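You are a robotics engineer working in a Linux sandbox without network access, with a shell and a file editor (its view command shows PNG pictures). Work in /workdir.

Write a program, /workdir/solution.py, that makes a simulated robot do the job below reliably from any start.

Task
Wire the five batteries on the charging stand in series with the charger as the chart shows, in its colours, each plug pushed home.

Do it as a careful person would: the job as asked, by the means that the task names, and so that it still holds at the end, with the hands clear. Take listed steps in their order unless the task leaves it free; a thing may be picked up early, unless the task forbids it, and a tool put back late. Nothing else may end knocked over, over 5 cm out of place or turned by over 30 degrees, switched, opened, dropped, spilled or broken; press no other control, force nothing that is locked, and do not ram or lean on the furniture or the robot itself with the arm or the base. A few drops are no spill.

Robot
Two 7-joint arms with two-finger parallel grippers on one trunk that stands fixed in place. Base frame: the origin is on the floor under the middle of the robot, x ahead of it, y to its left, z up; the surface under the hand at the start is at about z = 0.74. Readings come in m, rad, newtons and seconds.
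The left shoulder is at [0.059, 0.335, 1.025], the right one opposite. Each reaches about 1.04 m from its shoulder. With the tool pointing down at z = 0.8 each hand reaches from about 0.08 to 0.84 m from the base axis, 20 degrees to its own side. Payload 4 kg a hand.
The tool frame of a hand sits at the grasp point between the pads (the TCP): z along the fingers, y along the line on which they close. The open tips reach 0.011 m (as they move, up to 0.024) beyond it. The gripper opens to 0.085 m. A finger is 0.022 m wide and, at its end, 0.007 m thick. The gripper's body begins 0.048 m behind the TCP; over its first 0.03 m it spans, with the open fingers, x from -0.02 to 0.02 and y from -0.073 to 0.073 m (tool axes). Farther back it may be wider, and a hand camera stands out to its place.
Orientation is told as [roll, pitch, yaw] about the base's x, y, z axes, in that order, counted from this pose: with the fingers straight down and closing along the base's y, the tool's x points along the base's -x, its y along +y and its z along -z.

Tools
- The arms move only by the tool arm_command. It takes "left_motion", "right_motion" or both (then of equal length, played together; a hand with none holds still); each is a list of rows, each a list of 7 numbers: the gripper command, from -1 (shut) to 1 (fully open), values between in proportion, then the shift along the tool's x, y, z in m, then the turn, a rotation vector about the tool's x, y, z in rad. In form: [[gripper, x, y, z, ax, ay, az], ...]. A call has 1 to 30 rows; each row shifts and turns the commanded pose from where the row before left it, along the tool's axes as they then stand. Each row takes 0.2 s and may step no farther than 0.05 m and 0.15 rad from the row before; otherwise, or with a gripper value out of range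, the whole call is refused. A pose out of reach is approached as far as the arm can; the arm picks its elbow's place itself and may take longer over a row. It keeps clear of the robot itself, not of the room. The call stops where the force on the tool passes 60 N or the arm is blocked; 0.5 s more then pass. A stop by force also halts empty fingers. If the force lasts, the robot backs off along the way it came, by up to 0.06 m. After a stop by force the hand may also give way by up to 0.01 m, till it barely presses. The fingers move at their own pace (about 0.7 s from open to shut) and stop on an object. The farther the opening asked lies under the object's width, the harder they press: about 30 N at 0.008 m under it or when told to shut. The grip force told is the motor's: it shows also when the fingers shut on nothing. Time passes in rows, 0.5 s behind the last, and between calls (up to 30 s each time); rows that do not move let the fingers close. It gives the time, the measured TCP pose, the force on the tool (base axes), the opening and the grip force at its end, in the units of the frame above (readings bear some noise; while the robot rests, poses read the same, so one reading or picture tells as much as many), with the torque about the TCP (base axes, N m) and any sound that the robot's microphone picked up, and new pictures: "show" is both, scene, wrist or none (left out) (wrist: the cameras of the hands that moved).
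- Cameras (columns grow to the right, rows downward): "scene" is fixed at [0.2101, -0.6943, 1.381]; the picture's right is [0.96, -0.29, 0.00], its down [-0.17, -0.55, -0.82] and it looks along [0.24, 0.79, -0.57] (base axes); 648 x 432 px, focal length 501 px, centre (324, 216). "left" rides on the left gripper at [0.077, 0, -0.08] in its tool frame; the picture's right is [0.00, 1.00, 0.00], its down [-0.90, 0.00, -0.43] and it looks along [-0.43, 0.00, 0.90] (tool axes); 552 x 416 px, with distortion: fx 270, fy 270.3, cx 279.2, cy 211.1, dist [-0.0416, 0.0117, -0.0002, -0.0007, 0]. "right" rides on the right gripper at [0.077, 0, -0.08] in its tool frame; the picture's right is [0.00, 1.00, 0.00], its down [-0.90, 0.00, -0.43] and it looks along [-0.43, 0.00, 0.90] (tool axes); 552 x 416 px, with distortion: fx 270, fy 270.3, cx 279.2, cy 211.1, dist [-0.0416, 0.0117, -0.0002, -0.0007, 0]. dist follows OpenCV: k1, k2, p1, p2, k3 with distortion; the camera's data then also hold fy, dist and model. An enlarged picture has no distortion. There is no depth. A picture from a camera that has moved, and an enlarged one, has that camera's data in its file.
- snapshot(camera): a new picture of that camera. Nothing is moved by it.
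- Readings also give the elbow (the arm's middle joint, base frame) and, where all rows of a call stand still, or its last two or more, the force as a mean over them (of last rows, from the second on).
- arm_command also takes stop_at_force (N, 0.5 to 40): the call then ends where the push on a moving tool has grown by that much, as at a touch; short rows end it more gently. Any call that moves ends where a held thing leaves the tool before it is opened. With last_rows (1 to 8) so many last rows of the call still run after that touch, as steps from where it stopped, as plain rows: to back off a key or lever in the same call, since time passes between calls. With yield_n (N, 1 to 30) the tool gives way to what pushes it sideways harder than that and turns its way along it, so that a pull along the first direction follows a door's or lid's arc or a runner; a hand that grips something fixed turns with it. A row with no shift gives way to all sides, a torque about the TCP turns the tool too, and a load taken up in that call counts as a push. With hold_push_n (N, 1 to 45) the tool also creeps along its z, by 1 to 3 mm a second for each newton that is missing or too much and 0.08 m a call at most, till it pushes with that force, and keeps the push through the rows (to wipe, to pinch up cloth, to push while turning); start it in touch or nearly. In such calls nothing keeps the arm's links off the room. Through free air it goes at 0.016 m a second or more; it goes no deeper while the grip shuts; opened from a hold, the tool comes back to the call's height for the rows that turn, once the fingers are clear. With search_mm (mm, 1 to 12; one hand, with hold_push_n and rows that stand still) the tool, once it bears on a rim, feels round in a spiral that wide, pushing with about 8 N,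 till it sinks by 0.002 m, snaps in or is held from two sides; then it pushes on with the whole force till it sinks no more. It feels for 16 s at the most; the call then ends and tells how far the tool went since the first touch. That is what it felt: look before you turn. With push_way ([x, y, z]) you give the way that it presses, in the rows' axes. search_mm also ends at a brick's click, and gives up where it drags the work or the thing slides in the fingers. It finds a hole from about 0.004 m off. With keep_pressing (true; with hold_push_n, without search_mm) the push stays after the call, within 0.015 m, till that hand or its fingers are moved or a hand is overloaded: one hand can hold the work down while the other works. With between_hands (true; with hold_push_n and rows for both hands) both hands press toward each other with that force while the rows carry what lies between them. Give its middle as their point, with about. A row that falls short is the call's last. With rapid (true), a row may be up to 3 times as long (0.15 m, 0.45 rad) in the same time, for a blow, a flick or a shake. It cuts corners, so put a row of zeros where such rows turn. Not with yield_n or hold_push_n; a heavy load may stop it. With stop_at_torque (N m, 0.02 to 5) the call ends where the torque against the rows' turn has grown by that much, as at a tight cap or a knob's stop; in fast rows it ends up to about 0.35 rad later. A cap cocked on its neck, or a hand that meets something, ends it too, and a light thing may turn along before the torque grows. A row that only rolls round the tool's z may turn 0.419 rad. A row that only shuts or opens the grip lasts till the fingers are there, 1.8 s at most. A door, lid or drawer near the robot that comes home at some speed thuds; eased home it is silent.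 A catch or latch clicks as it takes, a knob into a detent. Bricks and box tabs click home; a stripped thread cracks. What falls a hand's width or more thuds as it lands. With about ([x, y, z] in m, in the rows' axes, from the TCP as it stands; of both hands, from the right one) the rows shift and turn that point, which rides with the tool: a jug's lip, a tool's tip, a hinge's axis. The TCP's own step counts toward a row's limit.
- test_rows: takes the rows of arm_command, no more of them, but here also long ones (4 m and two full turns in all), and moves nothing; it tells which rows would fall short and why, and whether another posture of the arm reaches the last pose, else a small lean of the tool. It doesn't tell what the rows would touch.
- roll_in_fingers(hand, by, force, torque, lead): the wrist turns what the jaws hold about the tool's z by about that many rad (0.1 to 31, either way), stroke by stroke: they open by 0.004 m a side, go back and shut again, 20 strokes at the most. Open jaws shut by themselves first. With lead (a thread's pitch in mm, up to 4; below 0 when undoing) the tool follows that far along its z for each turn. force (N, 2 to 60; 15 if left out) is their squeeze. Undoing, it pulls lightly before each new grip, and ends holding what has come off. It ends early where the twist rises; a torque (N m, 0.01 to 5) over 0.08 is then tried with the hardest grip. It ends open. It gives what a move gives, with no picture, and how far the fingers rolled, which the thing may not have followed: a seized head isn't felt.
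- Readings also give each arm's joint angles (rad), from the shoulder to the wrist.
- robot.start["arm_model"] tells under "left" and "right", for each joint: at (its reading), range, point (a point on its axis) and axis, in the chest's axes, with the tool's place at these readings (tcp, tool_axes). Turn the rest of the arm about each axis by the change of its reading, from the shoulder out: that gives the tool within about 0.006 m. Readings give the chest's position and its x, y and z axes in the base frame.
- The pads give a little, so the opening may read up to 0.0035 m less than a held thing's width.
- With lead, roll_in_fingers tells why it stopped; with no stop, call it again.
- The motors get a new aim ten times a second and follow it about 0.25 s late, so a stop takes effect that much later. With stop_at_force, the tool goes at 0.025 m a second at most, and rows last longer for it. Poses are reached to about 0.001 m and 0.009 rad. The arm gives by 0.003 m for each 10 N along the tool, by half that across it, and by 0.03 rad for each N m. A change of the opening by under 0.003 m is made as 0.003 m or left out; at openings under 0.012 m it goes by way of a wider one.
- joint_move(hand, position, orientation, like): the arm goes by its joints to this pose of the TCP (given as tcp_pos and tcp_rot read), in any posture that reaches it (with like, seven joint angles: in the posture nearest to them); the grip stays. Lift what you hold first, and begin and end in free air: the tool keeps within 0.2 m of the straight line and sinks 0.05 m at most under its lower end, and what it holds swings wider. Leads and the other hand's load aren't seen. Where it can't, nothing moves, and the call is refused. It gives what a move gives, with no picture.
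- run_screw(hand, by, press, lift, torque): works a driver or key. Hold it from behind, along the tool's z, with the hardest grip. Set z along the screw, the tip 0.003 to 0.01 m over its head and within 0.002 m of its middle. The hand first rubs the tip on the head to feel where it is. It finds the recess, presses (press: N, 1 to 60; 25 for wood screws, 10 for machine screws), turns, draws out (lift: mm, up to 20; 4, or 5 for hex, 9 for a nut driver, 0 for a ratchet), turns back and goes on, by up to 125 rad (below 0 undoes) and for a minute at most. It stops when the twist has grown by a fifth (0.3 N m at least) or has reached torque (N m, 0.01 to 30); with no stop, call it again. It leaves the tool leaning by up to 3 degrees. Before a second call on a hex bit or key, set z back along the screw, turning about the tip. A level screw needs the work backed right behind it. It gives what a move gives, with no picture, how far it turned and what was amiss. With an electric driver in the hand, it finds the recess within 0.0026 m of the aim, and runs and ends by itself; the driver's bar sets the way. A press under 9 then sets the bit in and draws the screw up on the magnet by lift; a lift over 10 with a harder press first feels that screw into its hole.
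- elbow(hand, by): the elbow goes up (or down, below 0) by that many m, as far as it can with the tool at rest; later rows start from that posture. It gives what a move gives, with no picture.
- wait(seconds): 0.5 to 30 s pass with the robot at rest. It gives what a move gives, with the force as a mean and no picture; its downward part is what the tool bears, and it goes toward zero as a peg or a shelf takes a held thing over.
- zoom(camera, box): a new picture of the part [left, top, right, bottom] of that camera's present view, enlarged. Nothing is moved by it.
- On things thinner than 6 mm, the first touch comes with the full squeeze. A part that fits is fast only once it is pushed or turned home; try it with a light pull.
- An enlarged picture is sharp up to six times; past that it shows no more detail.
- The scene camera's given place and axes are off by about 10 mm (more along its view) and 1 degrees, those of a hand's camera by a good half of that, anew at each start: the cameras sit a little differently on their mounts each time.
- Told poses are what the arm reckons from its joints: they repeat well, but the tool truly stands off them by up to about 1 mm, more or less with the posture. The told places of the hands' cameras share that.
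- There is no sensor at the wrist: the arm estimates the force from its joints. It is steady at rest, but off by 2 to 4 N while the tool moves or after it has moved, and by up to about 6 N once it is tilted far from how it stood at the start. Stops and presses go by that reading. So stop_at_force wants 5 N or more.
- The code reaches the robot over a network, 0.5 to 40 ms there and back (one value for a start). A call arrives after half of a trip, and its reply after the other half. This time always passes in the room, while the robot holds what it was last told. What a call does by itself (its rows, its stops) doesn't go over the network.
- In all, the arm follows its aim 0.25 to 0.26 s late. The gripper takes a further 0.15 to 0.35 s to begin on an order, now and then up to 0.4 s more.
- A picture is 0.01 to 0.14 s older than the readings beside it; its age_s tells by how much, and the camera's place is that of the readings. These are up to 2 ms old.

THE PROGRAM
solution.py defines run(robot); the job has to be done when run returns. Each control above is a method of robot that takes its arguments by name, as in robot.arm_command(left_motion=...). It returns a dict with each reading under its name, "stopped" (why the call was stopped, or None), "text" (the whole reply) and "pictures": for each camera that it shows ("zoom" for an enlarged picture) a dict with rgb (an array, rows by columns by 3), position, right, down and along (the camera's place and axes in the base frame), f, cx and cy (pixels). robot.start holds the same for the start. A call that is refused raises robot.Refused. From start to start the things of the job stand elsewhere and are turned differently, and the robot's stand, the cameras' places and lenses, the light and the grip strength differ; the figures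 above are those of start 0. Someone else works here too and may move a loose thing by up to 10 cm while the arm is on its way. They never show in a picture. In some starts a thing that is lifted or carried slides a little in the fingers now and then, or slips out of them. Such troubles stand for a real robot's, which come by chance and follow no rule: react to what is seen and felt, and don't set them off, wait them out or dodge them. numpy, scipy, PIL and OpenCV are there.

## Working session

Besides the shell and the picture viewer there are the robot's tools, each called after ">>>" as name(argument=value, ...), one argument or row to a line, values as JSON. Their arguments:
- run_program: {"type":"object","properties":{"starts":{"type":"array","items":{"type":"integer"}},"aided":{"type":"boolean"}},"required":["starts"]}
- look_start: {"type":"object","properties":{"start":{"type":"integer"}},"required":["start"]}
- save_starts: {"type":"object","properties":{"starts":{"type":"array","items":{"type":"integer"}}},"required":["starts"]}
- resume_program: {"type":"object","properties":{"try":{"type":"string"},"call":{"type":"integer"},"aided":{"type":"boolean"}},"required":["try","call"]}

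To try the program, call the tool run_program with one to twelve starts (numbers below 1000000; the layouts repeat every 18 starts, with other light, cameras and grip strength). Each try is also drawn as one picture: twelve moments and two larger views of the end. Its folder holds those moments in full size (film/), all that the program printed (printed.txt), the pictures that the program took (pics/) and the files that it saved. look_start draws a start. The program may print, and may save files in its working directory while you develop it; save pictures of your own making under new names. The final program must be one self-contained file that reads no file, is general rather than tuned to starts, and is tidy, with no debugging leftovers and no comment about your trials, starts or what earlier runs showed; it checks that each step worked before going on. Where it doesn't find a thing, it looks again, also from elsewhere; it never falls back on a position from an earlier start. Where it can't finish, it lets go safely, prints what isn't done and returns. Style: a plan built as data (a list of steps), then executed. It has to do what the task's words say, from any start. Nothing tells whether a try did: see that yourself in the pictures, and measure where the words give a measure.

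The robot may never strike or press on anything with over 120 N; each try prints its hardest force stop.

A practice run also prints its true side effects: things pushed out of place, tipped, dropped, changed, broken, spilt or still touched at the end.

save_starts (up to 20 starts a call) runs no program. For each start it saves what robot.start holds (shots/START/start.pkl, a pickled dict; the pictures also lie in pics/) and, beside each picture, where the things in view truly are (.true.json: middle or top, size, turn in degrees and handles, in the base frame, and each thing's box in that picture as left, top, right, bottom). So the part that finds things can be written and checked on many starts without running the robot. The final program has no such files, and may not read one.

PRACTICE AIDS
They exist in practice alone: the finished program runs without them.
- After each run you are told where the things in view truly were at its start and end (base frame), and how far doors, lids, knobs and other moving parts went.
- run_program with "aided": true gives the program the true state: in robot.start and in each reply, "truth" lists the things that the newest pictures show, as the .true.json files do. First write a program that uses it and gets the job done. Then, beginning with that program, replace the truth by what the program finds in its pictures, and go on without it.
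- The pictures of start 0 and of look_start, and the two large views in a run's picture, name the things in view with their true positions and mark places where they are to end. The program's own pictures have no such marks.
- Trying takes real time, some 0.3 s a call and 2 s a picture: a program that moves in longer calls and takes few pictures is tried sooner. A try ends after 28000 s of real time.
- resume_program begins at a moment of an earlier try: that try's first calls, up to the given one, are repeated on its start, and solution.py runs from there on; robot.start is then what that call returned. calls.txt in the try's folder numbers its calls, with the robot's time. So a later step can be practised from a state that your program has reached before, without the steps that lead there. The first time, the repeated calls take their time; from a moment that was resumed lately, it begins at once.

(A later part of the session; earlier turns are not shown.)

```bash
cd /workdir; cat src/60_job.py
```

```text
# ---------------------------------------------------------------- the plan

@dataclass
class Step:
    """Join two sockets with a lead of this colour, which was last seen at `near` along the stand."""
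    colour: str
    sockets: tuple
    near: float = 0.0

    @property
    def middle(self):
        return float(SOCKET_Y[list(self.sockets)].mean())


def socket_name(stand, index):
    owner = "the charger" if index in (0, 11) else f"battery {(index + 1) // 2}"
    return f"{'plus' if stand.plus[index] else 'minus'} of {owner}"


def build_plan(stand):
    """The chart: red from the charger's plus to plus of 1, blue from each minus to the next plus, black from
    minus of 5 to the charger's minus. Worked from the middle outward, no lead has to cross a finished one."""
    plus = [k for k in range(1, 11) if stand.plus[k]]
    minus = [k for k in range(1, 11) if not stand.plus[k]]
    steps = ([Step("red", (0, plus[0]))] + [Step("blue", pair) for pair in zip(minus, plus[1:])]
             + [Step("black", (minus[-1], 11))])
    return sorted(steps, key=lambda step: abs(step.middle))


def share_out(plan, scene):
    """Give each step a lead of its colour, in the order in which they lie along the stand."""
    for colour in COLOURS:
        steps = sorted((step for step in plan if step.colour == colour), key=lambda step: step.middle)
        places = sorted(scene.stand.local(lead.path[[0, -1]])[:, 1].mean() for lead in scene.free_leads(colour))
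        for k, step in enumerate(steps):
            step.near = float(places[k]) if len(places) == len(steps) else step.middle


# ---------------------------------------------------------------- doing it

STANDOFF = 0.026
SURE_MARGIN = 10.0
SAG = 0.0007    # rad for each newton, by which the hand tips forward as it pushes
STRAIGHT = [(0.0, 0.0)] * 2
LEANS = STRAIGHT + [(radius * np.sin(angle), radius * np.cos(angle))
                    for radius, count in [(0.025, 6), (0.05, 10), (0.078, 14)]
                    for angle in np.arange(count) * 2 * np.pi / count]


class Job:
    """Carries out the plan with one hand at a time."""

    def __init__(self, robot):
        self.rig = Rig(robot)
        self.hand = "right"
        self.stand = None
        self.plan = []
        self.mates = {}         # for each socket, the one it is to be joined to
        self.seated = {}        # for each filled socket, the colour of its plug
        self.home = {}          # for each socket, whether its plug was last heard or seen to be home
        self.known_leads = []   # the loose leads whose two ends were clearly seen to belong together
        self.failures = []      # the places and grasps of the moves that did not work out
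        self.stiff = set()      # the sockets in which a plug did not snap home
        self.tugs = 0           # in the present step
        self.laid = []          # the places where a plug was laid down in the present step
        self.random = np.random.default_rng(0)

    # ------------------------------------------------------------ getting about and looking

    def use(self, hand):
        """Work on with this hand; the other one makes room."""
        if hand != self.hand:
            self.rig.park(self.hand)
            self.hand = hand
        return hand

    def travel(self, pose, width=FULL_OPENING):
        """Take the empty hand to a pose, passing above the stand and the leads. Tells whether it got there."""
        rig, hand, safe = self.rig, self.hand, self.stand.table + 0.16
        for again in (False, True):
            if again or rig.contorted(hand):
                rig.park(hand)
            route = [(np.r_[at[:2], safe], axes) for at, axes in [rig.aim[hand], pose] if at[2] < safe]
            rig.move(hand, *route, pose, width=width, still=2)
            if rig.is_at(hand, pose) and not rig.contorted(hand):
                break
        return rig.is_at(hand, pose)

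    def look(self, inward, left, height, tilt, reverse=False):
        """A view from a camera at this place over the table, or as near to it as the arm gets with ease."""
        stand, hand, poses = self.stand, self.hand, []
        yaw = stand.yaw + SIDE[hand] * 0.15 * (not reverse)
        for give in sorted(np.arange(-0.4, 0.61, 0.05), key=abs):
            axes = tool_axes(tilt + give * (0.4 if give < 0 else 1), yaw, reverse)
            poses.append((stand.at(inward - 0.15 * give, left, height - 0.1 * abs(give)) - axes @ CAMERA_AT, axes))
        self.travel(min(poses, key=lambda pose: max(strain(hand, pose), 0.6)))
        return read_colours(self.rig.view(hand), stand)

    def views_around(self, left, wide, vary):
        """Three views of the table around this place along the stand, beginning on the side where the hand is."""
        if SIDE[self.hand] * left < -0.06:
            self.use(HANDS[int(left < 0)])
        wide *= 1 if self.stand.local(self.rig.aim[self.hand][0])[1] > left else -1
        places = np.array([(-0.15, wide, 0.34, -0.25), (-0.27, 0.0, 0.33, -0.08), (-0.15, -wide, 0.34, -0.25)])
        places[:, :2] += [0.0, left] + vary * self.random.uniform(-1, 1, (3, 2))
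        return [self.look(*place) for place in places]

    def read(self, views, span):
        scene = read_scene(views, self.stand, self.seated, self.mates, span, self.known_leads)
        self.known_leads += [lead for lead in scene.leads if not lead.anchored and lead.margin > 20]
        return scene

    def survey(self, left=None, vary=0.0):
        """The scene around this place along the stand, or all of it, from places varied by up to `vary`."""
        if left is None:
            sides = SIDE[self.hand] * np.array([1, -1])
            views = [view for side in sides for view in self.views_around(side * 0.19, 0.13, vary)]
            return self.read(views, (-0.55, 0.55))
        return self.read(self.views_around(left, 0.11, vary), (left - 0.3, left + 0.3))

    def closer_look(self, scene, lead):
        """The scene again, with more views from nearer and from other sides of a lead that is in doubt."""
        inward, left, _ = self.stand.local(lead.path).mean(0)
        views = [self.look(inward - 0.07, left + 0.07, 0.26, -0.05), self.look(inward, left - 0.05, 0.26, -0.35)]
        return self.read(scene.views + views, (left - 0.35, left + 0.35))

    def spot_again(self, plug):
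        """Look at the plug from just above it; its exact place, if it still lies where it lay."""
        view = read_colours(self.rig.view(self.hand), self.stand)

        def score(trials):
            ways = heading(trials[:, 2], plug.pitch)
            fronts = np.c_[trials[:, :2], np.full(len(trials), plug.middle[2])] + ways * BARREL_LENGTH / 2
            shifts = np.linalg.norm(trials[:, :2] - plug.middle[:2], axis=1)
            return plug_scores([view], plug.colour, fronts, ways, 0.0014) - 8 * shifts

        best, value = climb(score, [*plug.middle[:2], plug.yaw], [0.0015, 0.0015, 0.05])
        if value < min(0.45, plug.score - 0.25) or np.linalg.norm(best[:2] - plug.middle[:2]) > 0.005:
            raise Trouble("the plug is no longer where it was seen")
        way = heading(best[2], plug.pitch)
        return Plug(plug.colour, np.r_[best[:2], plug.middle[2]] + way * BARREL_LENGTH / 2, way, value)

    # ------------------------------------------------------------ choosing

    def candidates(self, step, scene):
        """The plugs that could be moved next for this step, each with its socket and a cost."""
        filled = [k for k in step.sockets if k in self.seated]
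        if filled:
            first = scene.in_socket(filled[0])
            lead = scene.lead_of(first)
            return [(lead.other(first), self.mates[filled[0]], 0.0)] if lead else []
        options = []
        for lead in scene.free_leads(step.colour):
            plugs = sorted(lead.plugs, key=lambda plug: -self.stand.local(lead.path_from(plug)[14])[1])
            left = self.stand.local(lead.path[[0, -1]])[:, 1].mean()
            for plug, socket, side in zip(plugs, step.sockets, (-1, 1)):
                beneath = ramp(plug.pitch - lead.other(plug).pitch, 0.04, 0.08)
                cost = 25 * abs(left - step.near) + 1.5 * beneath + trailing_cost(scene, plug, socket, side)
                options.append((plug, socket, cost))
        return [option for option in options if option[2] < min(cost for _, _, cost in options) + 4]

    def choose(self, step, scene):
        """The best next move for this step: a plug, its socket and a grasp or a tug. None if there is none."""
        def tried(plug, grasp):
            return sum(0.7 * (1 + (old.hand == grasp.hand) + (old.back == grasp.back))
                       + 1.4 * (abs(old.tilt - grasp.tilt) < 0.05)
                       for place, old in self.failures if np.linalg.norm(plug.front - place) < 0.015)

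        moves = []
        for plug, socket, cost in self.candidates(step, scene):
            ways = [(grasp.cost + tried(plug, grasp) + 0.5 * len(self.laid) * (not grasp.direct), grasp)
                    for grasp in rank_grasps(scene, plug, socket)]
            if all(own > 2.0 for own, _ in ways):
                ways += [(tug.cost + 1.0 + self.tugs * self.random.uniform(0.3, 0.9), tug)
                         for tug in rank_tugs(scene, plug, socket)]
            moves += [(cost + own + 0.15 * (way.hand != self.hand), plug, socket, way) for own, way in ways]
        return min(moves, key=lambda move: move[0])[1:] if moves else None

    # ------------------------------------------------------------ handling

    def hover(self, pose, width):
        at, axes = pose
        if not self.travel((at - 0.075 * axes[:, 2], axes), width):
            raise Trouble("the hand does not get there")

    def close_in(self, pose):
        """Go down from above a pose, feeling for anything in the way, and shut the fingers."""
        rig, hand, (at, axes) = self.rig, self.hand, pose
        rig.move(hand, (at - 0.022 * axes[:, 2], axes), step=0.02)
        if not rig.feel(hand, pose, 8, 0.004) or not rig.is_at(hand, pose, 0.004):
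            self.let_go()
            raise Trouble("something is in the way of the fingers")
        rig.move(hand, width=0.0)

    def let_go(self):
        """Open the fingers a little and draw them back the way they came."""
        rig, hand = self.rig, self.hand
        rig.move(hand, width=max(0.023, rig.width[hand]))
        at, axes = rig.aim[hand]
        rig.move(hand, (at - 0.07 * axes[:, 2], axes), step=0.024)

    def back_out(self, entry):
        """Let go and rise until no loop can hang on the fingers. If one does, leave by the pose they came in at."""
        rig, hand = self.rig, self.hand
        rig.move(hand, width=0.023)
        for force, way_back in [(11, []), (15, [entry]), (30, [])]:
            for at, axes in way_back:
                rig.feel(hand, (np.r_[rig.aim[hand][0][:2], at[2] + 0.015], axes), force)
                rig.feel(hand, (at + 0.015 * UP, axes), force)
            at, axes = rig.aim[hand]
            top = np.r_[at[:2] - 0.07 * axes[:2, 2], self.stand.table + 0.21], axes
            if rig.feel(hand, (at - 0.05 * axes[:, 2], axes), force) and rig.feel(hand, top, force):
                return

    def pull_clear(self, tug):
        rig, hand = self.rig, self.use(tug.hand)
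        self.tugs += 1
        self.hover(tug.pose, tug.width)
        self.close_in(tug.pose)
        caught = 0.001 < rig.opening(hand) < 0.012
        if caught:
            at, axes = tug.pose[0] + 0.008 * UP, tug.pose[1]
            rig.move(hand, (at, axes), (at + tug.pull, axes), step=0.005, stop_at_force=9)
        self.back_out(tug.pose)
        if not caught:
            raise Trouble("the fingers did not shut on the cable")

    def take(self, plug, grasp):
        """Grip the plug and lift it; gives its place in the tool's frame."""
        rig, stand, hand = self.rig, self.stand, self.use(grasp.hand)
        self.hover(grasp.pose(stand, plug), grasp.width)
        plug = self.spot_again(plug)
        at, axes = pose = grasp.pose(stand, plug)
        self.close_in(pose)
        held = in_tool(rig.pose(hand), plug)
        held.front[1] = 0.0
        route = [at] if grasp.draw is None else [at + 0.003 * UP, at + 0.003 * UP + grasp.draw]
        route.append(route[-1] - 0.03 * axes[:, 2])
        route.append(route[-1] + UP * max(stand.table + CARRY_HEIGHT + at[2] - plug.middle[2] - route[-1][2], 0.0))
        for before, place in zip(route, route[1:]):
            if not self.holds_plug() or not rig.feel(hand, (place, axes), 12):
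                rig.feel(hand, (before, axes), 12)
                self.back_out(pose)
                raise Trouble("the plug did not come up freely with the fingers")
        return held

    def holds_plug(self):
        return 0.007 < self.rig.opening(self.hand) < 0.022

    def carry(self, pose):
        """Take the held plug over the other leads to above a pose, then down to it, unless its cable holds it back.
        Tells whether it got there."""
        rig, hand = self.rig, self.hand
        at, axes = rig.aim[hand]
        height = max(self.stand.table + CARRY_HEIGHT + GRASP_DEPTH, pose[0][2])
        route = [(np.r_[at[:2], height], axes)] if at[2] < height - 0.01 else []
        route += [(np.r_[pose[0][:2], height], pose[1]), pose]
        if not all(rig.feel(hand, place, 14) for place in route):
            return False
        rig.move(hand, pose, still=1)
        return self.holds_plug() and rig.is_at(hand, pose)

    def lay_down(self, scene, plug, grasp, held, socket):
        """Put the held plug on a clear part of the table, or else back where it lay, so that it can be taken anew."""
        rig, hand = self.rig, self.hand
        clear = resting_place(scene, plug, held, hand, rig.aim[hand], socket, self.laid)
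        for pose in clear, grasp.pose(self.stand, plug):
            if pose and self.holds_plug():
                self.laid.append(pose[0])
                if self.carry((pose[0] + 0.015 * UP, pose[1])):
                    rig.move(hand, pose, step=0.004, stop_at_force=7)
                    break
        self.back_out(rig.aim[hand])

    def depth(self, held, hole):
        """How deep the held plug's pin is in the hole."""
        return (in_room(self.rig.pose(self.hand), held).front - hole) @ self.stand.inward + PIN_LENGTH

    def push(self, held, hole, force, idle, leans):
        """Push the held plug on with this force, over the reading when idle, and give way to any from the side.
        Where it sticks, lean it in these ways. Tells whether it was heard to snap home."""
        rig, stand, hand = self.rig, self.stand, self.hand
        straight, leans = rig.aim[hand][1], list(leans)
        while leans and "snap" not in rig.heard and self.depth(held, hole) < PIN_LENGTH + 0.003:
            (at, axes), before = rig.aim[hand], self.depth(held, hole)
            pivot, missing = hole + at - rig.pose(hand)[0], rig.force(hand) - idle + force * stand.inward
            leant = turn(leans[0][0] * UP + (leans[0][1] - SAG * force) * stand.left) @ straight
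            shift = np.clip(missing / ARM_STIFFNESS, -0.004, 0.004)
            rig.move(hand, (pivot + leant @ axes.T @ (at - pivot) + shift, leant), pressing=True)
            stuck = self.depth(held, hole) - before < 0.0004 and missing @ stand.inward < 6
            if stuck or np.linalg.norm(at - rig.pose(hand)[0]) > 0.03:
                leans.pop(0)
        snapped = "snap" in rig.heard
        rig.move(hand, rig.pose(hand), step=0.008, pressing=True)
        return snapped

    def insert(self, held, socket):
        """Put the held plug into the socket and let go; tells whether it was heard to snap home.

        A plug that does not snap is drawn out again the first time, and left to be pressed home after that.
        """
        rig, stand, hand, hole = self.rig, self.stand, self.hand, self.stand.socket(socket)

        def pose_at(depth):
            return pose_for(held, hole + (depth - PIN_LENGTH) * stand.inward, stand.yaw)

        if not self.carry(pose_at(-STANDOFF)):
            raise Trouble("the hand does not get there" if self.holds_plug() else "the plug slipped out of the fingers")
        rig.move(hand, pose_at(-0.003), step=0.012, still=1)
        idle = rig.force(hand)
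        rig.move(hand, pose_at(0.017), step=0.003, stop_at_force=11, pressing=True)
        if self.depth(held, hole) < 0.008:
            rig.move(hand, still=2, hold_push_n=12, search_mm=5, push_way=held.way.tolist(), pressing=True)
            rig.aim[hand] = rig.pose(hand)
        entered = self.depth(held, hole) > 0.004
        force = float(np.clip(0.72 * rig.reading[hand + "_grasp_force"], 19, 23))
        snapped = entered and self.push(held, hole, force, idle, LEANS)
        if not snapped and (not entered or socket not in self.stiff):
            if entered:
                self.stiff.add(socket)
            rig.move(hand, pose_at(-STANDOFF), step=0.006)
            raise Trouble("the plug did not snap home" if entered else "the pin did not find the hole")
        self.let_go()
        return snapped

    def press_home(self, socket, gap, leans):
        """Push a plug that stands out of its socket by the back of its barrel."""
        rig, stand, hole = self.rig, self.stand, self.stand.socket(socket)
        axes, front = tool_axes(0.1, stand.yaw), hole - (gap + 0.002) * stand.inward
        pose = front - (BARREL_LENGTH + FINGER_HALF_WIDTH) * stand.inward - 0.016 * axes[:, 2], axes
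        hand = self.use(min(HANDS, key=lambda hand: strain(hand, pose) + 0.3 * (hand != self.hand)))
        self.hover(pose, 0.02)
        self.close_in(pose)
        held = in_tool(pose, Plug(self.seated[socket], front, stand.inward))
        self.push(held, hole, 27.0, rig.force(hand), leans)
        self.let_go()

    def move_plug(self, scene, plug, socket, grasp):
        held = self.take(plug, grasp)
        if not grasp.direct or not 0.0115 < self.rig.opening(self.hand) < 0.0165:
            self.lay_down(scene, plug, grasp, held, socket)
            return
        try:
            snapped = self.insert(held, socket)
        except Trouble:
            self.lay_down(scene, plug, grasp, held, socket)
            raise
        self.seated[socket], self.home[socket] = plug.colour, snapped
        if not snapped:
            self.inspect([socket])

    # ------------------------------------------------------------ checking and running the plan

    def gap_at(self, socket):
        """See how far the plug stands out of its socket; None if it is not in it.

        A plug that lies on the table below seems to be in the socket from one side at most.
        """
        if SIDE[self.hand] * SOCKET_Y[socket] < -0.05:
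            self.use(HANDS[int(SOCKET_Y[socket] < 0)])
        stand, hand, gaps = self.stand, self.hand, []
        for aside in (0.07, -0.04):
            view = self.look(-0.016, SOCKET_Y[socket] + SIDE[hand] * aside, 0.26, 0.44, reverse=True)
            view = self.rig.view(hand, view.box_around(stand.socket(socket) - 0.025 * stand.inward, 0.22))
            gaps.append(socket_gap(read_colours(view, stand), stand, self.seated[socket], socket))
        return None if None in gaps else max(gaps)

    def inspect(self, sockets):
        """Look at these sockets, press home the plugs that stand out and give up those that came out."""
        for socket in sorted(sockets, key=lambda k: -SIDE[self.hand] * SOCKET_Y[k]):
            gap = self.gap_at(socket)
            for leans in (STRAIGHT, LEANS):
                if gap:
                    try:
                        self.press_home(socket, gap, leans)
                    except Trouble as trouble:
                        print(f"The plug in {socket_name(self.stand, socket)} stands out: {trouble}.")
                    gap = self.gap_at(socket)
            self.home[socket] = gap == 0
            if gap is None:
                del self.seated[socket]

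    def is_wired(self, step):
        return all(k in self.seated for k in step.sockets)

    def wire(self, step):
        """Carry out one step of the plan, looking afresh before every move."""
        lost, doubts, self.tugs, self.laid = 0, 0, 0, []
        for _ in range(24):
            if self.rig.popped:
                self.rig.popped = False
                self.inspect(list(self.seated))
            if self.is_wired(step):
                return
            scene = self.survey(None if lost % 2 else (step.middle + step.near) / 2, 0.04 * (lost > 0))
            choice = self.choose(step, scene)
            if choice and scene.lead_of(choice[0]).margin < SURE_MARGIN:
                scene = self.closer_look(scene, scene.lead_of(choice[0]))
                choice = self.choose(step, scene)
            lost = 0 if choice else lost + 1
            if choice is None:
                if lost == 2:
                    self.inspect([k for k in step.sockets if k in self.seated])
                continue
            plug, socket, way = choice
            lead = scene.lead_of(plug)
            step.near = float(self.stand.local(lead.path[[0, -1]])[:, 1].mean())
            try:
                if isinstance(way, Tug):
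                    self.pull_clear(way)
                elif lead.anchored and lead.margin < SURE_MARGIN and step.colour == "blue" and doubts < 2:
                    doubts += 1
                    self.move_plug(scene, plug, socket, replace(way, direct=False))
                else:
                    self.move_plug(scene, plug, socket, way)
            except Trouble as trouble:
                print(f"The {step.colour} plug for {socket_name(self.stand, socket)}: {trouble}. Looking again.")
                if isinstance(way, Grasp):
                    self.failures.append((plug.front, way))

    def do(self):
        """Build the plan and carry it out; a finished step that comes undone is made good before going on."""
        self.stand = find_stand(self.rig)
        self.plan = build_plan(self.stand)
        self.mates = {k: other for step in self.plan for k, other in itertools.permutations(step.sockets)}
        share_out(self.plan, self.survey())
        for _ in range(3):
            for count, step in enumerate(self.plan):
                finished = [earlier for earlier in self.plan[:count] if self.is_wired(earlier)]
                for due in [step] + finished:
                    self.wire(due)
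            self.inspect(list(self.seated))
            if not self.undone() and not self.rig.popped:
                return

    def undone(self):
        if not self.plan:
            return ["no lead is plugged in"]
        return [f"no {step.colour} plug is home in {socket_name(self.stand, k)}"
                for step in self.plan for k in step.sockets if not self.home.get(k)]


def run(robot):
    job = Job(robot)
    try:
        job.do()
    except (Trouble, robot.Refused) as trouble:
        print(f"The work is broken off: {trouble}.")
    for hand in HANDS:
        job.rig.park(hand)
    undone = "; ".join(job.undone())
    print(f"Not done: {undone}." if undone else "All twelve plugs are home, wired as the chart shows.")
```

```bash
cd /workdir; cat src/10_head.py src/20_rig.py; cat dev/t3.py | head -120
```

```text
"""Wire five batteries in series with the charger, in the colours of the chart.

The hand cameras are calibrated on the signs of the stand, which also give the polarity of
every socket. The leads are found in several views from above, a plan of steps is built from
them, and each step is carried out and checked.
"""
import contextlib
import itertools
import re
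from dataclasses import dataclass, field, replace

import cv2
import numpy as np
from scipy import ndimage
from scipy.optimize import least_squares
from scipy.spatial.transform import Rotation

HANDS = ("left", "right")
SIDE = {"left": 1.0, "right": -1.0}
COLOURS = ("red", "blue", "black")
UP = np.array([0.0, 0.0, 1.0])
TOOL_DOWN = np.diag([-1.0, 1.0, -1.0])

# The robot (m, rad, N). The right arm is the left one's mirror image.
SHOULDER = np.array([0.059, 0.335, 1.025])
UPPER_ARM, FOREARM, HAND_LENGTH = 0.421, 0.314, 0.310
EASY_POSTURE = [-0.6, 0.4, 0.0, 1.4, 0.0, 1.4, 2.4]
CAMERA_AT = np.array([0.077, 0.0, -0.08])
CAMERA_ALONG = np.array([-0.43, 0.0, 0.90])
ARM_STIFFNESS = 2000.0
FULL_OPENING = 0.085
TIP_REACH = 0.0243
FINGER_HALF_WIDTH = 0.011

# The stand (m). Sockets are listed from left to right, from the middle of the row.
TABLE_Z = 0.74
SOCKET_HEIGHT = 0.0618
STAND_HEIGHT = 0.106
SOCKET_Y = np.array([0.2805] + [0.088 * (2 - k) + s for k in range(5) for s in (0.018, -0.018)] + [-0.2805])
SIGN_RISE = np.array([0.029] + [0.0274] * 10 + [0.029])

# A lead (m).
BARREL_LENGTH, BARREL_RADIUS = 0.028, 0.007
PIN_LENGTH, PIN_RADIUS = 0.018, 0.0029
BOOT_LENGTH = 0.010
CABLE_LENGTH, CABLE_RADIUS = 0.30, 0.0022


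class Trouble(Exception):
    """A step did not work out."""


def unit(v):
    return v / np.maximum(np.linalg.norm(v, axis=-1, keepdims=True), 1e-9)


def ramp(x, low, high):
    return np.clip((x - low) / (high - low), 0.0, 1.0)


def wrap(angle):
    return (angle + np.pi) % (2 * np.pi) - np.pi


def turn(rotvec):
    return Rotation.from_rotvec(rotvec).as_matrix()


def angle_between(a, b):
    return Rotation.from_matrix(a.T @ b).magnitude()


def heading(yaw, pitch=0.0):
    """The unit vector with this yaw that rises by this pitch."""
    yaw, pitch = np.broadcast_arrays(yaw, pitch)
    return np.stack([np.cos(yaw) * np.cos(pitch), np.sin(yaw) * np.cos(pitch), np.sin(pitch)], -1)


def tool_axes(tilt, yaw, reverse=False):
    """Axes of a tool whose fingers point down and, by tilt, toward the heading yaw.

    The camera is behind the fingers or, in reverse, ahead of them.
    """
    return Rotation.from_euler("xyz", [0.0, -tilt, yaw]).as_matrix() @ TOOL_DOWN @ turn([0.0, 0.0, np.pi * reverse])


def looking_at(target, distance, axes):
    """The tool pose with these axes whose camera has the target in the middle of its picture."""
    return target - axes @ (distance * CAMERA_ALONG + CAMERA_AT), axes


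# ---------------------------------------------------------------- the arms

def outward_yaw(hand, axes):
    """How far the tool is turned to the arm's own side, within the one turn that the wrist can make."""
    return (SIDE[hand] * np.arctan2(-axes[1, 0], -axes[0, 0]) + 1.5) % (2 * np.pi) - 1.5


def strain(hand, pose):
    """How far a pose is beyond the easy reach of an arm with its elbow up: 0 within it, 1 at its limit."""
    at, axes = pose
    mirror = np.array([1.0, SIDE[hand], 1.0])
    wrist = (at - HAND_LENGTH * axes[:, 2]) * mirror - SHOULDER
    reach = np.linalg.norm(wrist)
    stretch = max(0.0, (reach - 0.66) / 0.055, (0.31 - reach) / 0.042)
    if stretch > 1:
        return stretch
    along = (reach ** 2 + UPPER_ARM ** 2 - FOREARM ** 2) / (2 * reach)
    outward, swivels = unit(np.cross(UP, wrist)), np.linspace(0.0, 1.0, 21)
    around = np.outer(np.cos(swivels), np.cross(wrist / reach, outward)) + np.outer(np.sin(swivels), outward)
    elbows = along * wrist / reach + np.sqrt(UPPER_ARM ** 2 - along ** 2) * around
    x, y, z = ((wrist - elbows) * mirror @ axes).T / FOREARM
    rough = outward_yaw(hand, axes) - np.arctan2(wrist[1], wrist[0])
    twist = rough + wrap(-np.arctan2(SIDE[hand] * y, -x) - rough)
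    free = (abs(twist - np.pi) < np.pi - 0.2) & (z > -0.36)
    swivel = swivels[free].min(initial=1.2)
    upright = 0.07 - elbows[0, :2] @ unit(wrist[:2])
    return max(stretch, (swivel - 0.25) / 0.6, upright / 0.06)


class Rig:
    """Moves the arms by absolute poses (position, axes) and keeps what was last read and heard."""

    def __init__(self, robot):
        self.robot = robot
        self.reading = robot.start
        self.aim = {hand: self.pose(hand) for hand in HANDS}
        self.width = {hand: FULL_OPENING for hand in HANDS}
        self.mount_error = {hand: np.zeros(6) for hand in HANDS}
        self.heard = ""
        self.popped = False

    def pose(self, hand):
        axes = Rotation.from_euler("xyz", self.reading[hand + "_tcp_rot"]).as_matrix() @ TOOL_DOWN
        return np.array(self.reading[hand + "_tcp_pos"]), axes

    def opening(self, hand):
        return self.reading[hand + "_opening"]

    def force(self, hand):
        return np.array(self.reading[hand + "_ft_force"])

    def rows(self, hand, poses, step=0.048, swing=0.145):
        """Rows that lead on straight lines from the present aim through the poses."""
        grip = float(np.clip(2 * self.width[hand] / FULL_OPENING - 1, -1, 1))
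        rows, (here, axes), ahead = [], self.aim[hand], list(poses)
        while ahead:
            yaw = outward_yaw(hand, ahead[0][1]) - outward_yaw(hand, axes)
            if abs(yaw) > 2.0:
                ahead.insert(0, (here + (ahead[0][0] - here) / 3, turn(UP * SIDE[hand] * yaw / 3) @ axes))
            there, new_axes = ahead.pop(0)
            spin = Rotation.from_matrix(axes.T @ new_axes).as_rotvec()
            count = int(np.ceil(max(np.linalg.norm(there - here) / step, np.linalg.norm(spin) / swing, 1)))
            for k in range(count):
                shift = (axes @ turn(spin * k / count)).T @ (there - here) / count
                rows.append([grip, *shift.tolist(), *(spin / count).tolist()])
            here, axes = there, new_axes
        return rows

    def move(self, hand, *poses, width=None, step=0.048, still=0, pressing=False, **options):
        """Go through the poses, then rest for `still` rows. Tells whether the call ran to its end."""
        if width is not None:
            self.width[hand] = width
        poses = poses or (self.aim[hand],)
        rows = self.rows(hand, poses, step)
        rows += [[rows[0][0], 0, 0, 0, 0, 0, 0]] * still
        self.heard = ""
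        for first in range(0, len(rows), 30):
            self.reading = self.robot.arm_command(**{hand + "_motion": rows[first:first + 30]}, **options)
            self.heard += " ".join(re.findall(r"heard: .*", self.reading["text"]))
            self.popped |= "pop" in self.heard
            if self.reading["stopped"]:
                self.aim[hand] = self.pose(hand)
                return False
        self.aim[hand] = poses[-1]
        if not pressing:
            self.correct_aim(hand)
        return True

    def correct_aim(self, hand):
        """Keep the reckoned aim near the measured pose; a pose that fell short replaces it."""
        (aim, aim_axes), (at, axes) = self.aim[hand], self.pose(hand)
        share = 0.3 if self.is_at(hand, self.aim[hand], 0.0025, 0.02) else 1.0
        spin = Rotation.from_matrix(aim_axes.T @ axes).as_rotvec()
        self.aim[hand] = aim + share * (at - aim), aim_axes @ turn(share * spin)

    def is_at(self, hand, pose, distance=0.003, angle=0.03):
        at, axes = self.pose(hand)
        return np.linalg.norm(at - pose[0]) < distance and angle_between(axes, pose[1]) < angle

    def feel(self, hand, pose, force, step=0.005):
        """Go slowly to a pose and tell whether it got there. A first stop at this force may be the reading's noise."""
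        for _ in range(2):
            if self.move(hand, pose, step=step, stop_at_force=force) or self.is_at(hand, pose, 0.004):
                return True
        return False

    def view(self, hand, box=None):
        """A picture of the hand's camera, or an enlarged one of this box in it."""
        reply = self.robot.zoom(camera=hand, box=box) if box else self.robot.snapshot(camera=hand)
        picture = reply["pictures"]["zoom" if box else hand]
        return View(picture, hand, self.mount_error[hand], self.pose(hand), self.opening(hand))

    def park(self, hand):
        """Raise the hand, put it out of the other one's way and unwind the arm if it needs that."""
        at, axes = self.aim[hand]
        rest = np.array([0.44, SIDE[hand] * 0.54, 1.06]), tool_axes(0.0, SIDE[hand] * 1.2)
        if not self.is_at(hand, rest, 0.03, 0.3):
            self.move(hand, (np.r_[at[:2], max(at[2], TABLE_Z + 0.21)], axes), rest, width=FULL_OPENING)
        for rise in (0.0, 0.02, -0.02, 0.01):
            if self.is_at(hand, rest, 0.03, 0.3) and not self.contorted(hand):
                return
            with contextlib.suppress(self.robot.Refused):
                self.reading = self.robot.joint_move(hand=hand, position=(rest[0] + rise * UP).tolist(),
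                                                     orientation=[0.0, 0.0, SIDE[hand] * 1.2], like=EASY_POSTURE)
            self.aim[hand] = self.pose(hand)

    def contorted(self, hand):
        """Whether the shoulder or the wrist has flipped over, the hand is wound up, or the elbow has sunk."""
        angles = self.reading[hand + "_joint angles"]
        wound = angles[6] + outward_yaw(hand, self.pose(hand)[1]) < -1.0
        return angles[1] < 0 or abs(angles[4]) > 2.2 or wound or self.reading[hand + "_elbow"][2] < SHOULDER[2] + 0.1


# ---------------------------------------------------------------- pictures

class View:
    """A hand camera's picture without distortion, with the place it was taken from."""

    def __init__(self, picture, hand, mount_error, tool, opening):
        self.hand, self.tool, self.opening = hand, tool, opening
        self.f = picture["f"]
        self.lens = np.array([[self.f, 0, picture["cx"] - 0.5],
                              [0, picture.get("fy", self.f), picture["cy"] - 0.5], [0, 0, 1]])
        self.rgb = np.ascontiguousarray(picture["rgb"])
        if picture.get("dist") is not None:
            self.rgb = cv2.undistort(self.rgb, self.lens, np.array(picture["dist"], float))
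        self.told = np.array(picture["position"]), np.array([picture[k] for k in ("right", "down", "along")]).T
        self.place(mount_error)

    def place(self, mount_error):
        position, axes = self.told
        self.position, self.axes = position + axes @ mount_error[:3], axes @ turn(mount_error[3:])
        self.matrix = self.axes @ self.lens.T

    def project(self, points):
        q = (points - self.position) @ self.matrix
        return q[..., :2] / np.maximum(q[..., 2:], 1e-3)

    def rays(self, pixels):
        pixels = np.asarray(pixels, float)
        return unit(np.concatenate([pixels, np.ones_like(pixels[..., :1])], -1) @ np.linalg.inv(self.matrix))

    def on_level(self, pixels, z):
        rays = self.rays(pixels)
        return self.position + rays * ((z - self.position[2]) / np.minimum(rays[..., 2:], -1e-3))

    def shows(self, point, border=0):
        u, v = self.project(point)
        return border < u < self.rgb.shape[1] - border and border < v < self.rgb.shape[0] - border

    def box_around(self, point, share):
        """The box in the picture, of this share of its size, that has the point nearest to its middle."""
        size = np.array(self.rgb.shape[1::-1])
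        corner = np.clip(self.project(point) - share * size / 2, 0, (1 - share) * size)
        return np.r_[corner, corner + share * size].astype(int).tolist()

    def sample(self, image, points):
        """The image's values where the points (at least a 2-D array of them) appear; 0 outside."""
        pixels = self.project(points).astype(np.float32)
        flat = pixels.reshape(-1, pixels.shape[-2], 2)
        parts = [cv2.remap(image, flat[k:k + 30000], None, cv2.INTER_LINEAR) for k in range(0, len(flat), 30000)]
        return np.concatenate(parts).reshape(pixels.shape[:-1] + image.shape[2:])


import traceback
def _f(p): return '%s%s(%.3f,%.3f,%.3f y%d p%d s%.2f)'%(p.colour[:3],'',*p.front,np.degrees(p.yaw),np.degrees(p.pitch),p.score) if p.socket is None else '@%d'%p.socket
EX={'scenes':[],'held':[],'gaps':[],'joints':[]}; JOB=[None]; LINES=[]; NCALL=[0]
def P(*a):
    LINES.append('[%4.0fs c%d v%d] '%(JOB[0].rig.reading['time'],NCALL[0],len(LOG))+' '.join(map(str,a)))
_print=print
def print(*a): P('PRINT',*a); _print(*a)
def wrapf(owner,name,before=None,after=None):
    f=owner[name] if isinstance(owner,dict) else getattr(owner,name)
    def g(*a,**k):
        if before: before(*a,**k)
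        t=time.process_time(); r=f(*a,**k)
        if after: after(r,time.process_time()-t,*a,**k)
        return r
    owner.__setitem__(name,g) if isinstance(owner,dict) else setattr(owner,name,g)
G=globals()
def _scene(r,t,views,stand,seated,mates,span,earlier=()):
    EX['scenes'].append(dict(views=[v.n for v in views],seated=dict(seated),span=span,mates=mates,earlier=[[(p.colour,p.front,p.way) for p in l.plugs] for l in earlier]))
    P('scene%d'%(len(EX['scenes'])-1),'%.1fs'%t,' | '.join(_f(l.plugs[0])+'-'+_f(l.plugs[1])+' m%.0f'%l.margin for l in r.leads if any(p.socket is None for p in l.plugs)),'LONE',[_f(p) for p in r.plugs if not r.lead_of(p)])
wrapf(G,'read_scene',after=_scene)
wrapf(G,'share_out',after=lambda r,t,plan,sc:P('plan',[(s.colour,s.sockets,round(s.near,2)) for s in plan]))
wrapf(G,'find_stand',after=lambda r,t,rig:(EX.update(stand=(r.middle,r.yaw,r.plus),mount=rig.mount_error),P('stand',r.middle,round(r.yaw,4))))
wrapf(G,'socket_gap',after=lambda r,t,v,stand,c,k:(EX['gaps'].append(([v.n],c,k)),P('gap',k,c,r if r is None else round(r*1e3,1))))
def _choice(r,t,s,step,sc):
    if r is None: return P('CHOICE none')
    p,k,g=r; cov=sc.covered_to(p)
    if isinstance(g,Tug): P('TUG %.1fs'%t,_f(p),'->',k,g.hand,'cov',cov,'pinch',g.pose[0],'pull',g.pull,'yaw %.2f cost %.2f'%(outward_yaw(g.hand,g.pose[1]),g.cost))
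    else: P('MOVE %.1fs'%t,_f(p),'->',k,g.hand,'cov',cov,'tilt %.2f back %.3f w %.3f sh %.4f rev %d dir %d cost %.2f'%(g.tilt,g.back,g.width,g.shift,g.reverse,g.direct,g.cost),'' if g.draw is None else 'DRAW %s'%g.draw[:2])
wrapf(Job,'choose',after=_choice)
wrapf(Job,'spot_again',after=lambda r,t,s,p:P('again',np.round((r.front-p.front)*1e3,1),'%.2f %.2f'%(r.yaw-p.yaw,r.score)))
wrapf(Job,'insert',after=lambda r,t,*a:P('inserted snap',r))
wrapf(Job,'press_home',after=lambda r,t,s,k,g,l:P('PRESSED',k,len(l)))
wrapf(Job,'lay_down',after=lambda r,t,*a:P('LAID'))
def _mv(r,t,s,h,*poses,**k):
    off=poses and not s.is_at(h,poses[-1])
    EX['joints'].append((NCALL[0],h,s.reading[h+'_joint angles'],s.reading[h+'_elbow'],s.pose(h),strain(h,s.pose(h))))
    if k.get('pressing') or not r or off or s.heard or k.get('width')==0 or 'hold_push_n' in k:
        P('  mv' if k.get('pressing') or k.get('width')==0 else '  ODD',h[0],'err',np.round((s.pose(h)[0]-(poses[-1][0] if poses else s.aim[h][0]))*1e3,1),'F',s.force(h),'op',s.opening(h),'gf',s.reading[h+'_grasp_force'],(s.reading['stopped'] or '')[:70],s.heard,s.reading[h+'_joint angles'] if off and not k.get('pressing') else '')
    if 'search_mm' in k: P('SEARCH',s.reading['text'][:400].replace('\n',' / '))
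wrapf(Rig,'move',after=_mv)
class Count:
    def __init__(s,r): s._r=r; s.start=r.start; s.Refused=r.Refused
    def __getattr__(s,n):
        f=getattr(s._r,n)
        def g(*a,**k):
            NCALL[0]+=1
            if n=='joint_move': P('JOINTMOVE',k['hand'],JOB[0].rig.reading[k['hand']+'_joint angles'])
            return f(*a,**k)
        return g
_init=Job.__init__
def _i(s,r): JOB[0]=s; _init(s,r)
Job.__init__=_i
MAIN=[run]
def run(robot):
    t=time.time()
    try: MAIN[0](Count(robot))
    except Exception: P(traceback.format_exc()); _print(traceback.format_exc()[-600:])
    finally:
        P('real',round(time.time()-t)); _print('real',round(time.time()-t))
        open('log.txt','w').write('\n'.join(LINES)+'\n'); pickle.dump((LOG,EX),open('log.pkl','wb'))
# ---- fault injection
FR=np.random.default_rng(int(time.time()*1e3)%2**31)
_take,_insert,_push,_carry=Job.take,Job.insert,Job.push,Job.carry
FLAG={}
def take(s,plug,grasp):
    if FR.random()<0.06:
        P('PRINT inject moved'); plug=Plug(plug.colour,plug.front+heading(FR.uniform(0,6.28))*FR.uniform(0.006,0.04),plug.way,plug.score)
    held=_take(s,plug,grasp)
    if FR.random()<0.25:
        d=FR.uniform(-1,1,3)*[0.005,0,0.003]; a=FR.uniform(-0.12,0.12)
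        P('PRINT inject slide',d,round(a,3))
        c=held.front-0.017*held.way; R=turn([0,a,0]); held=Plug(held.colour,c+d+R@(held.front-c),R@held.way,held.score)
    return held
def insert(s,held,socket):
    u=FR.random(); FLAG.clear()
    if u<0.07: FLAG['slip']=1
    elif u<0.13: FLAG['soft']=1; s.stiff.add(socket)
    elif u<0.19: FLAG['pop']=1
    return _insert(s,held,socket)
def carry(s,pose):
    if FLAG.pop('slip',0):
        P('PRINT inject slip'); rig,h=s.rig,s.hand; at,ax=rig.aim[h]; f=FR.uniform(0,0.8)
        rig.move(h,(np.r_[(at+f*(pose[0]-at))[:2]-[0.02*f,0],at[2]],ax),step=0.02); rig.move(h,width=0.026); rig.move(h,width=0.0)
    return _carry(s,pose)
def push(s,held,hole,force,idle,leans):
    if FLAG.pop('soft',0): P('PRINT inject soft'); s.rig.move(s.hand,s.rig.pose(s.hand),pressing=True); return False
    r=_push(s,held,hole,force,idle,leans)
    if FLAG.pop('pop',0):
        d=FR.choice([0.007,0.009,0.012,0.04]); P('PRINT inject pop',d); at,ax=s.rig.aim[s.hand]; s.rig.move(s.hand,(at-d*s.stand.inward,ax),step=0.005)
    return r
Job.take,Job.insert,Job.push,Job.carry=take,insert,push,carry
# ---- line coverage
import sys
COV=set()
def _line(code,n):
    if code.co_filename.endswith('solution.py'): COV.add(n)
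    return sys.monitoring.DISABLE
sys.monitoring.use_tool_id(1,'cov'); sys.monitoring.register_callback(1,sys.monitoring.events.LINE,_line); sys.monitoring.set_events(1,sys.monitoring.events.LINE)
EX['cov']=COV
```

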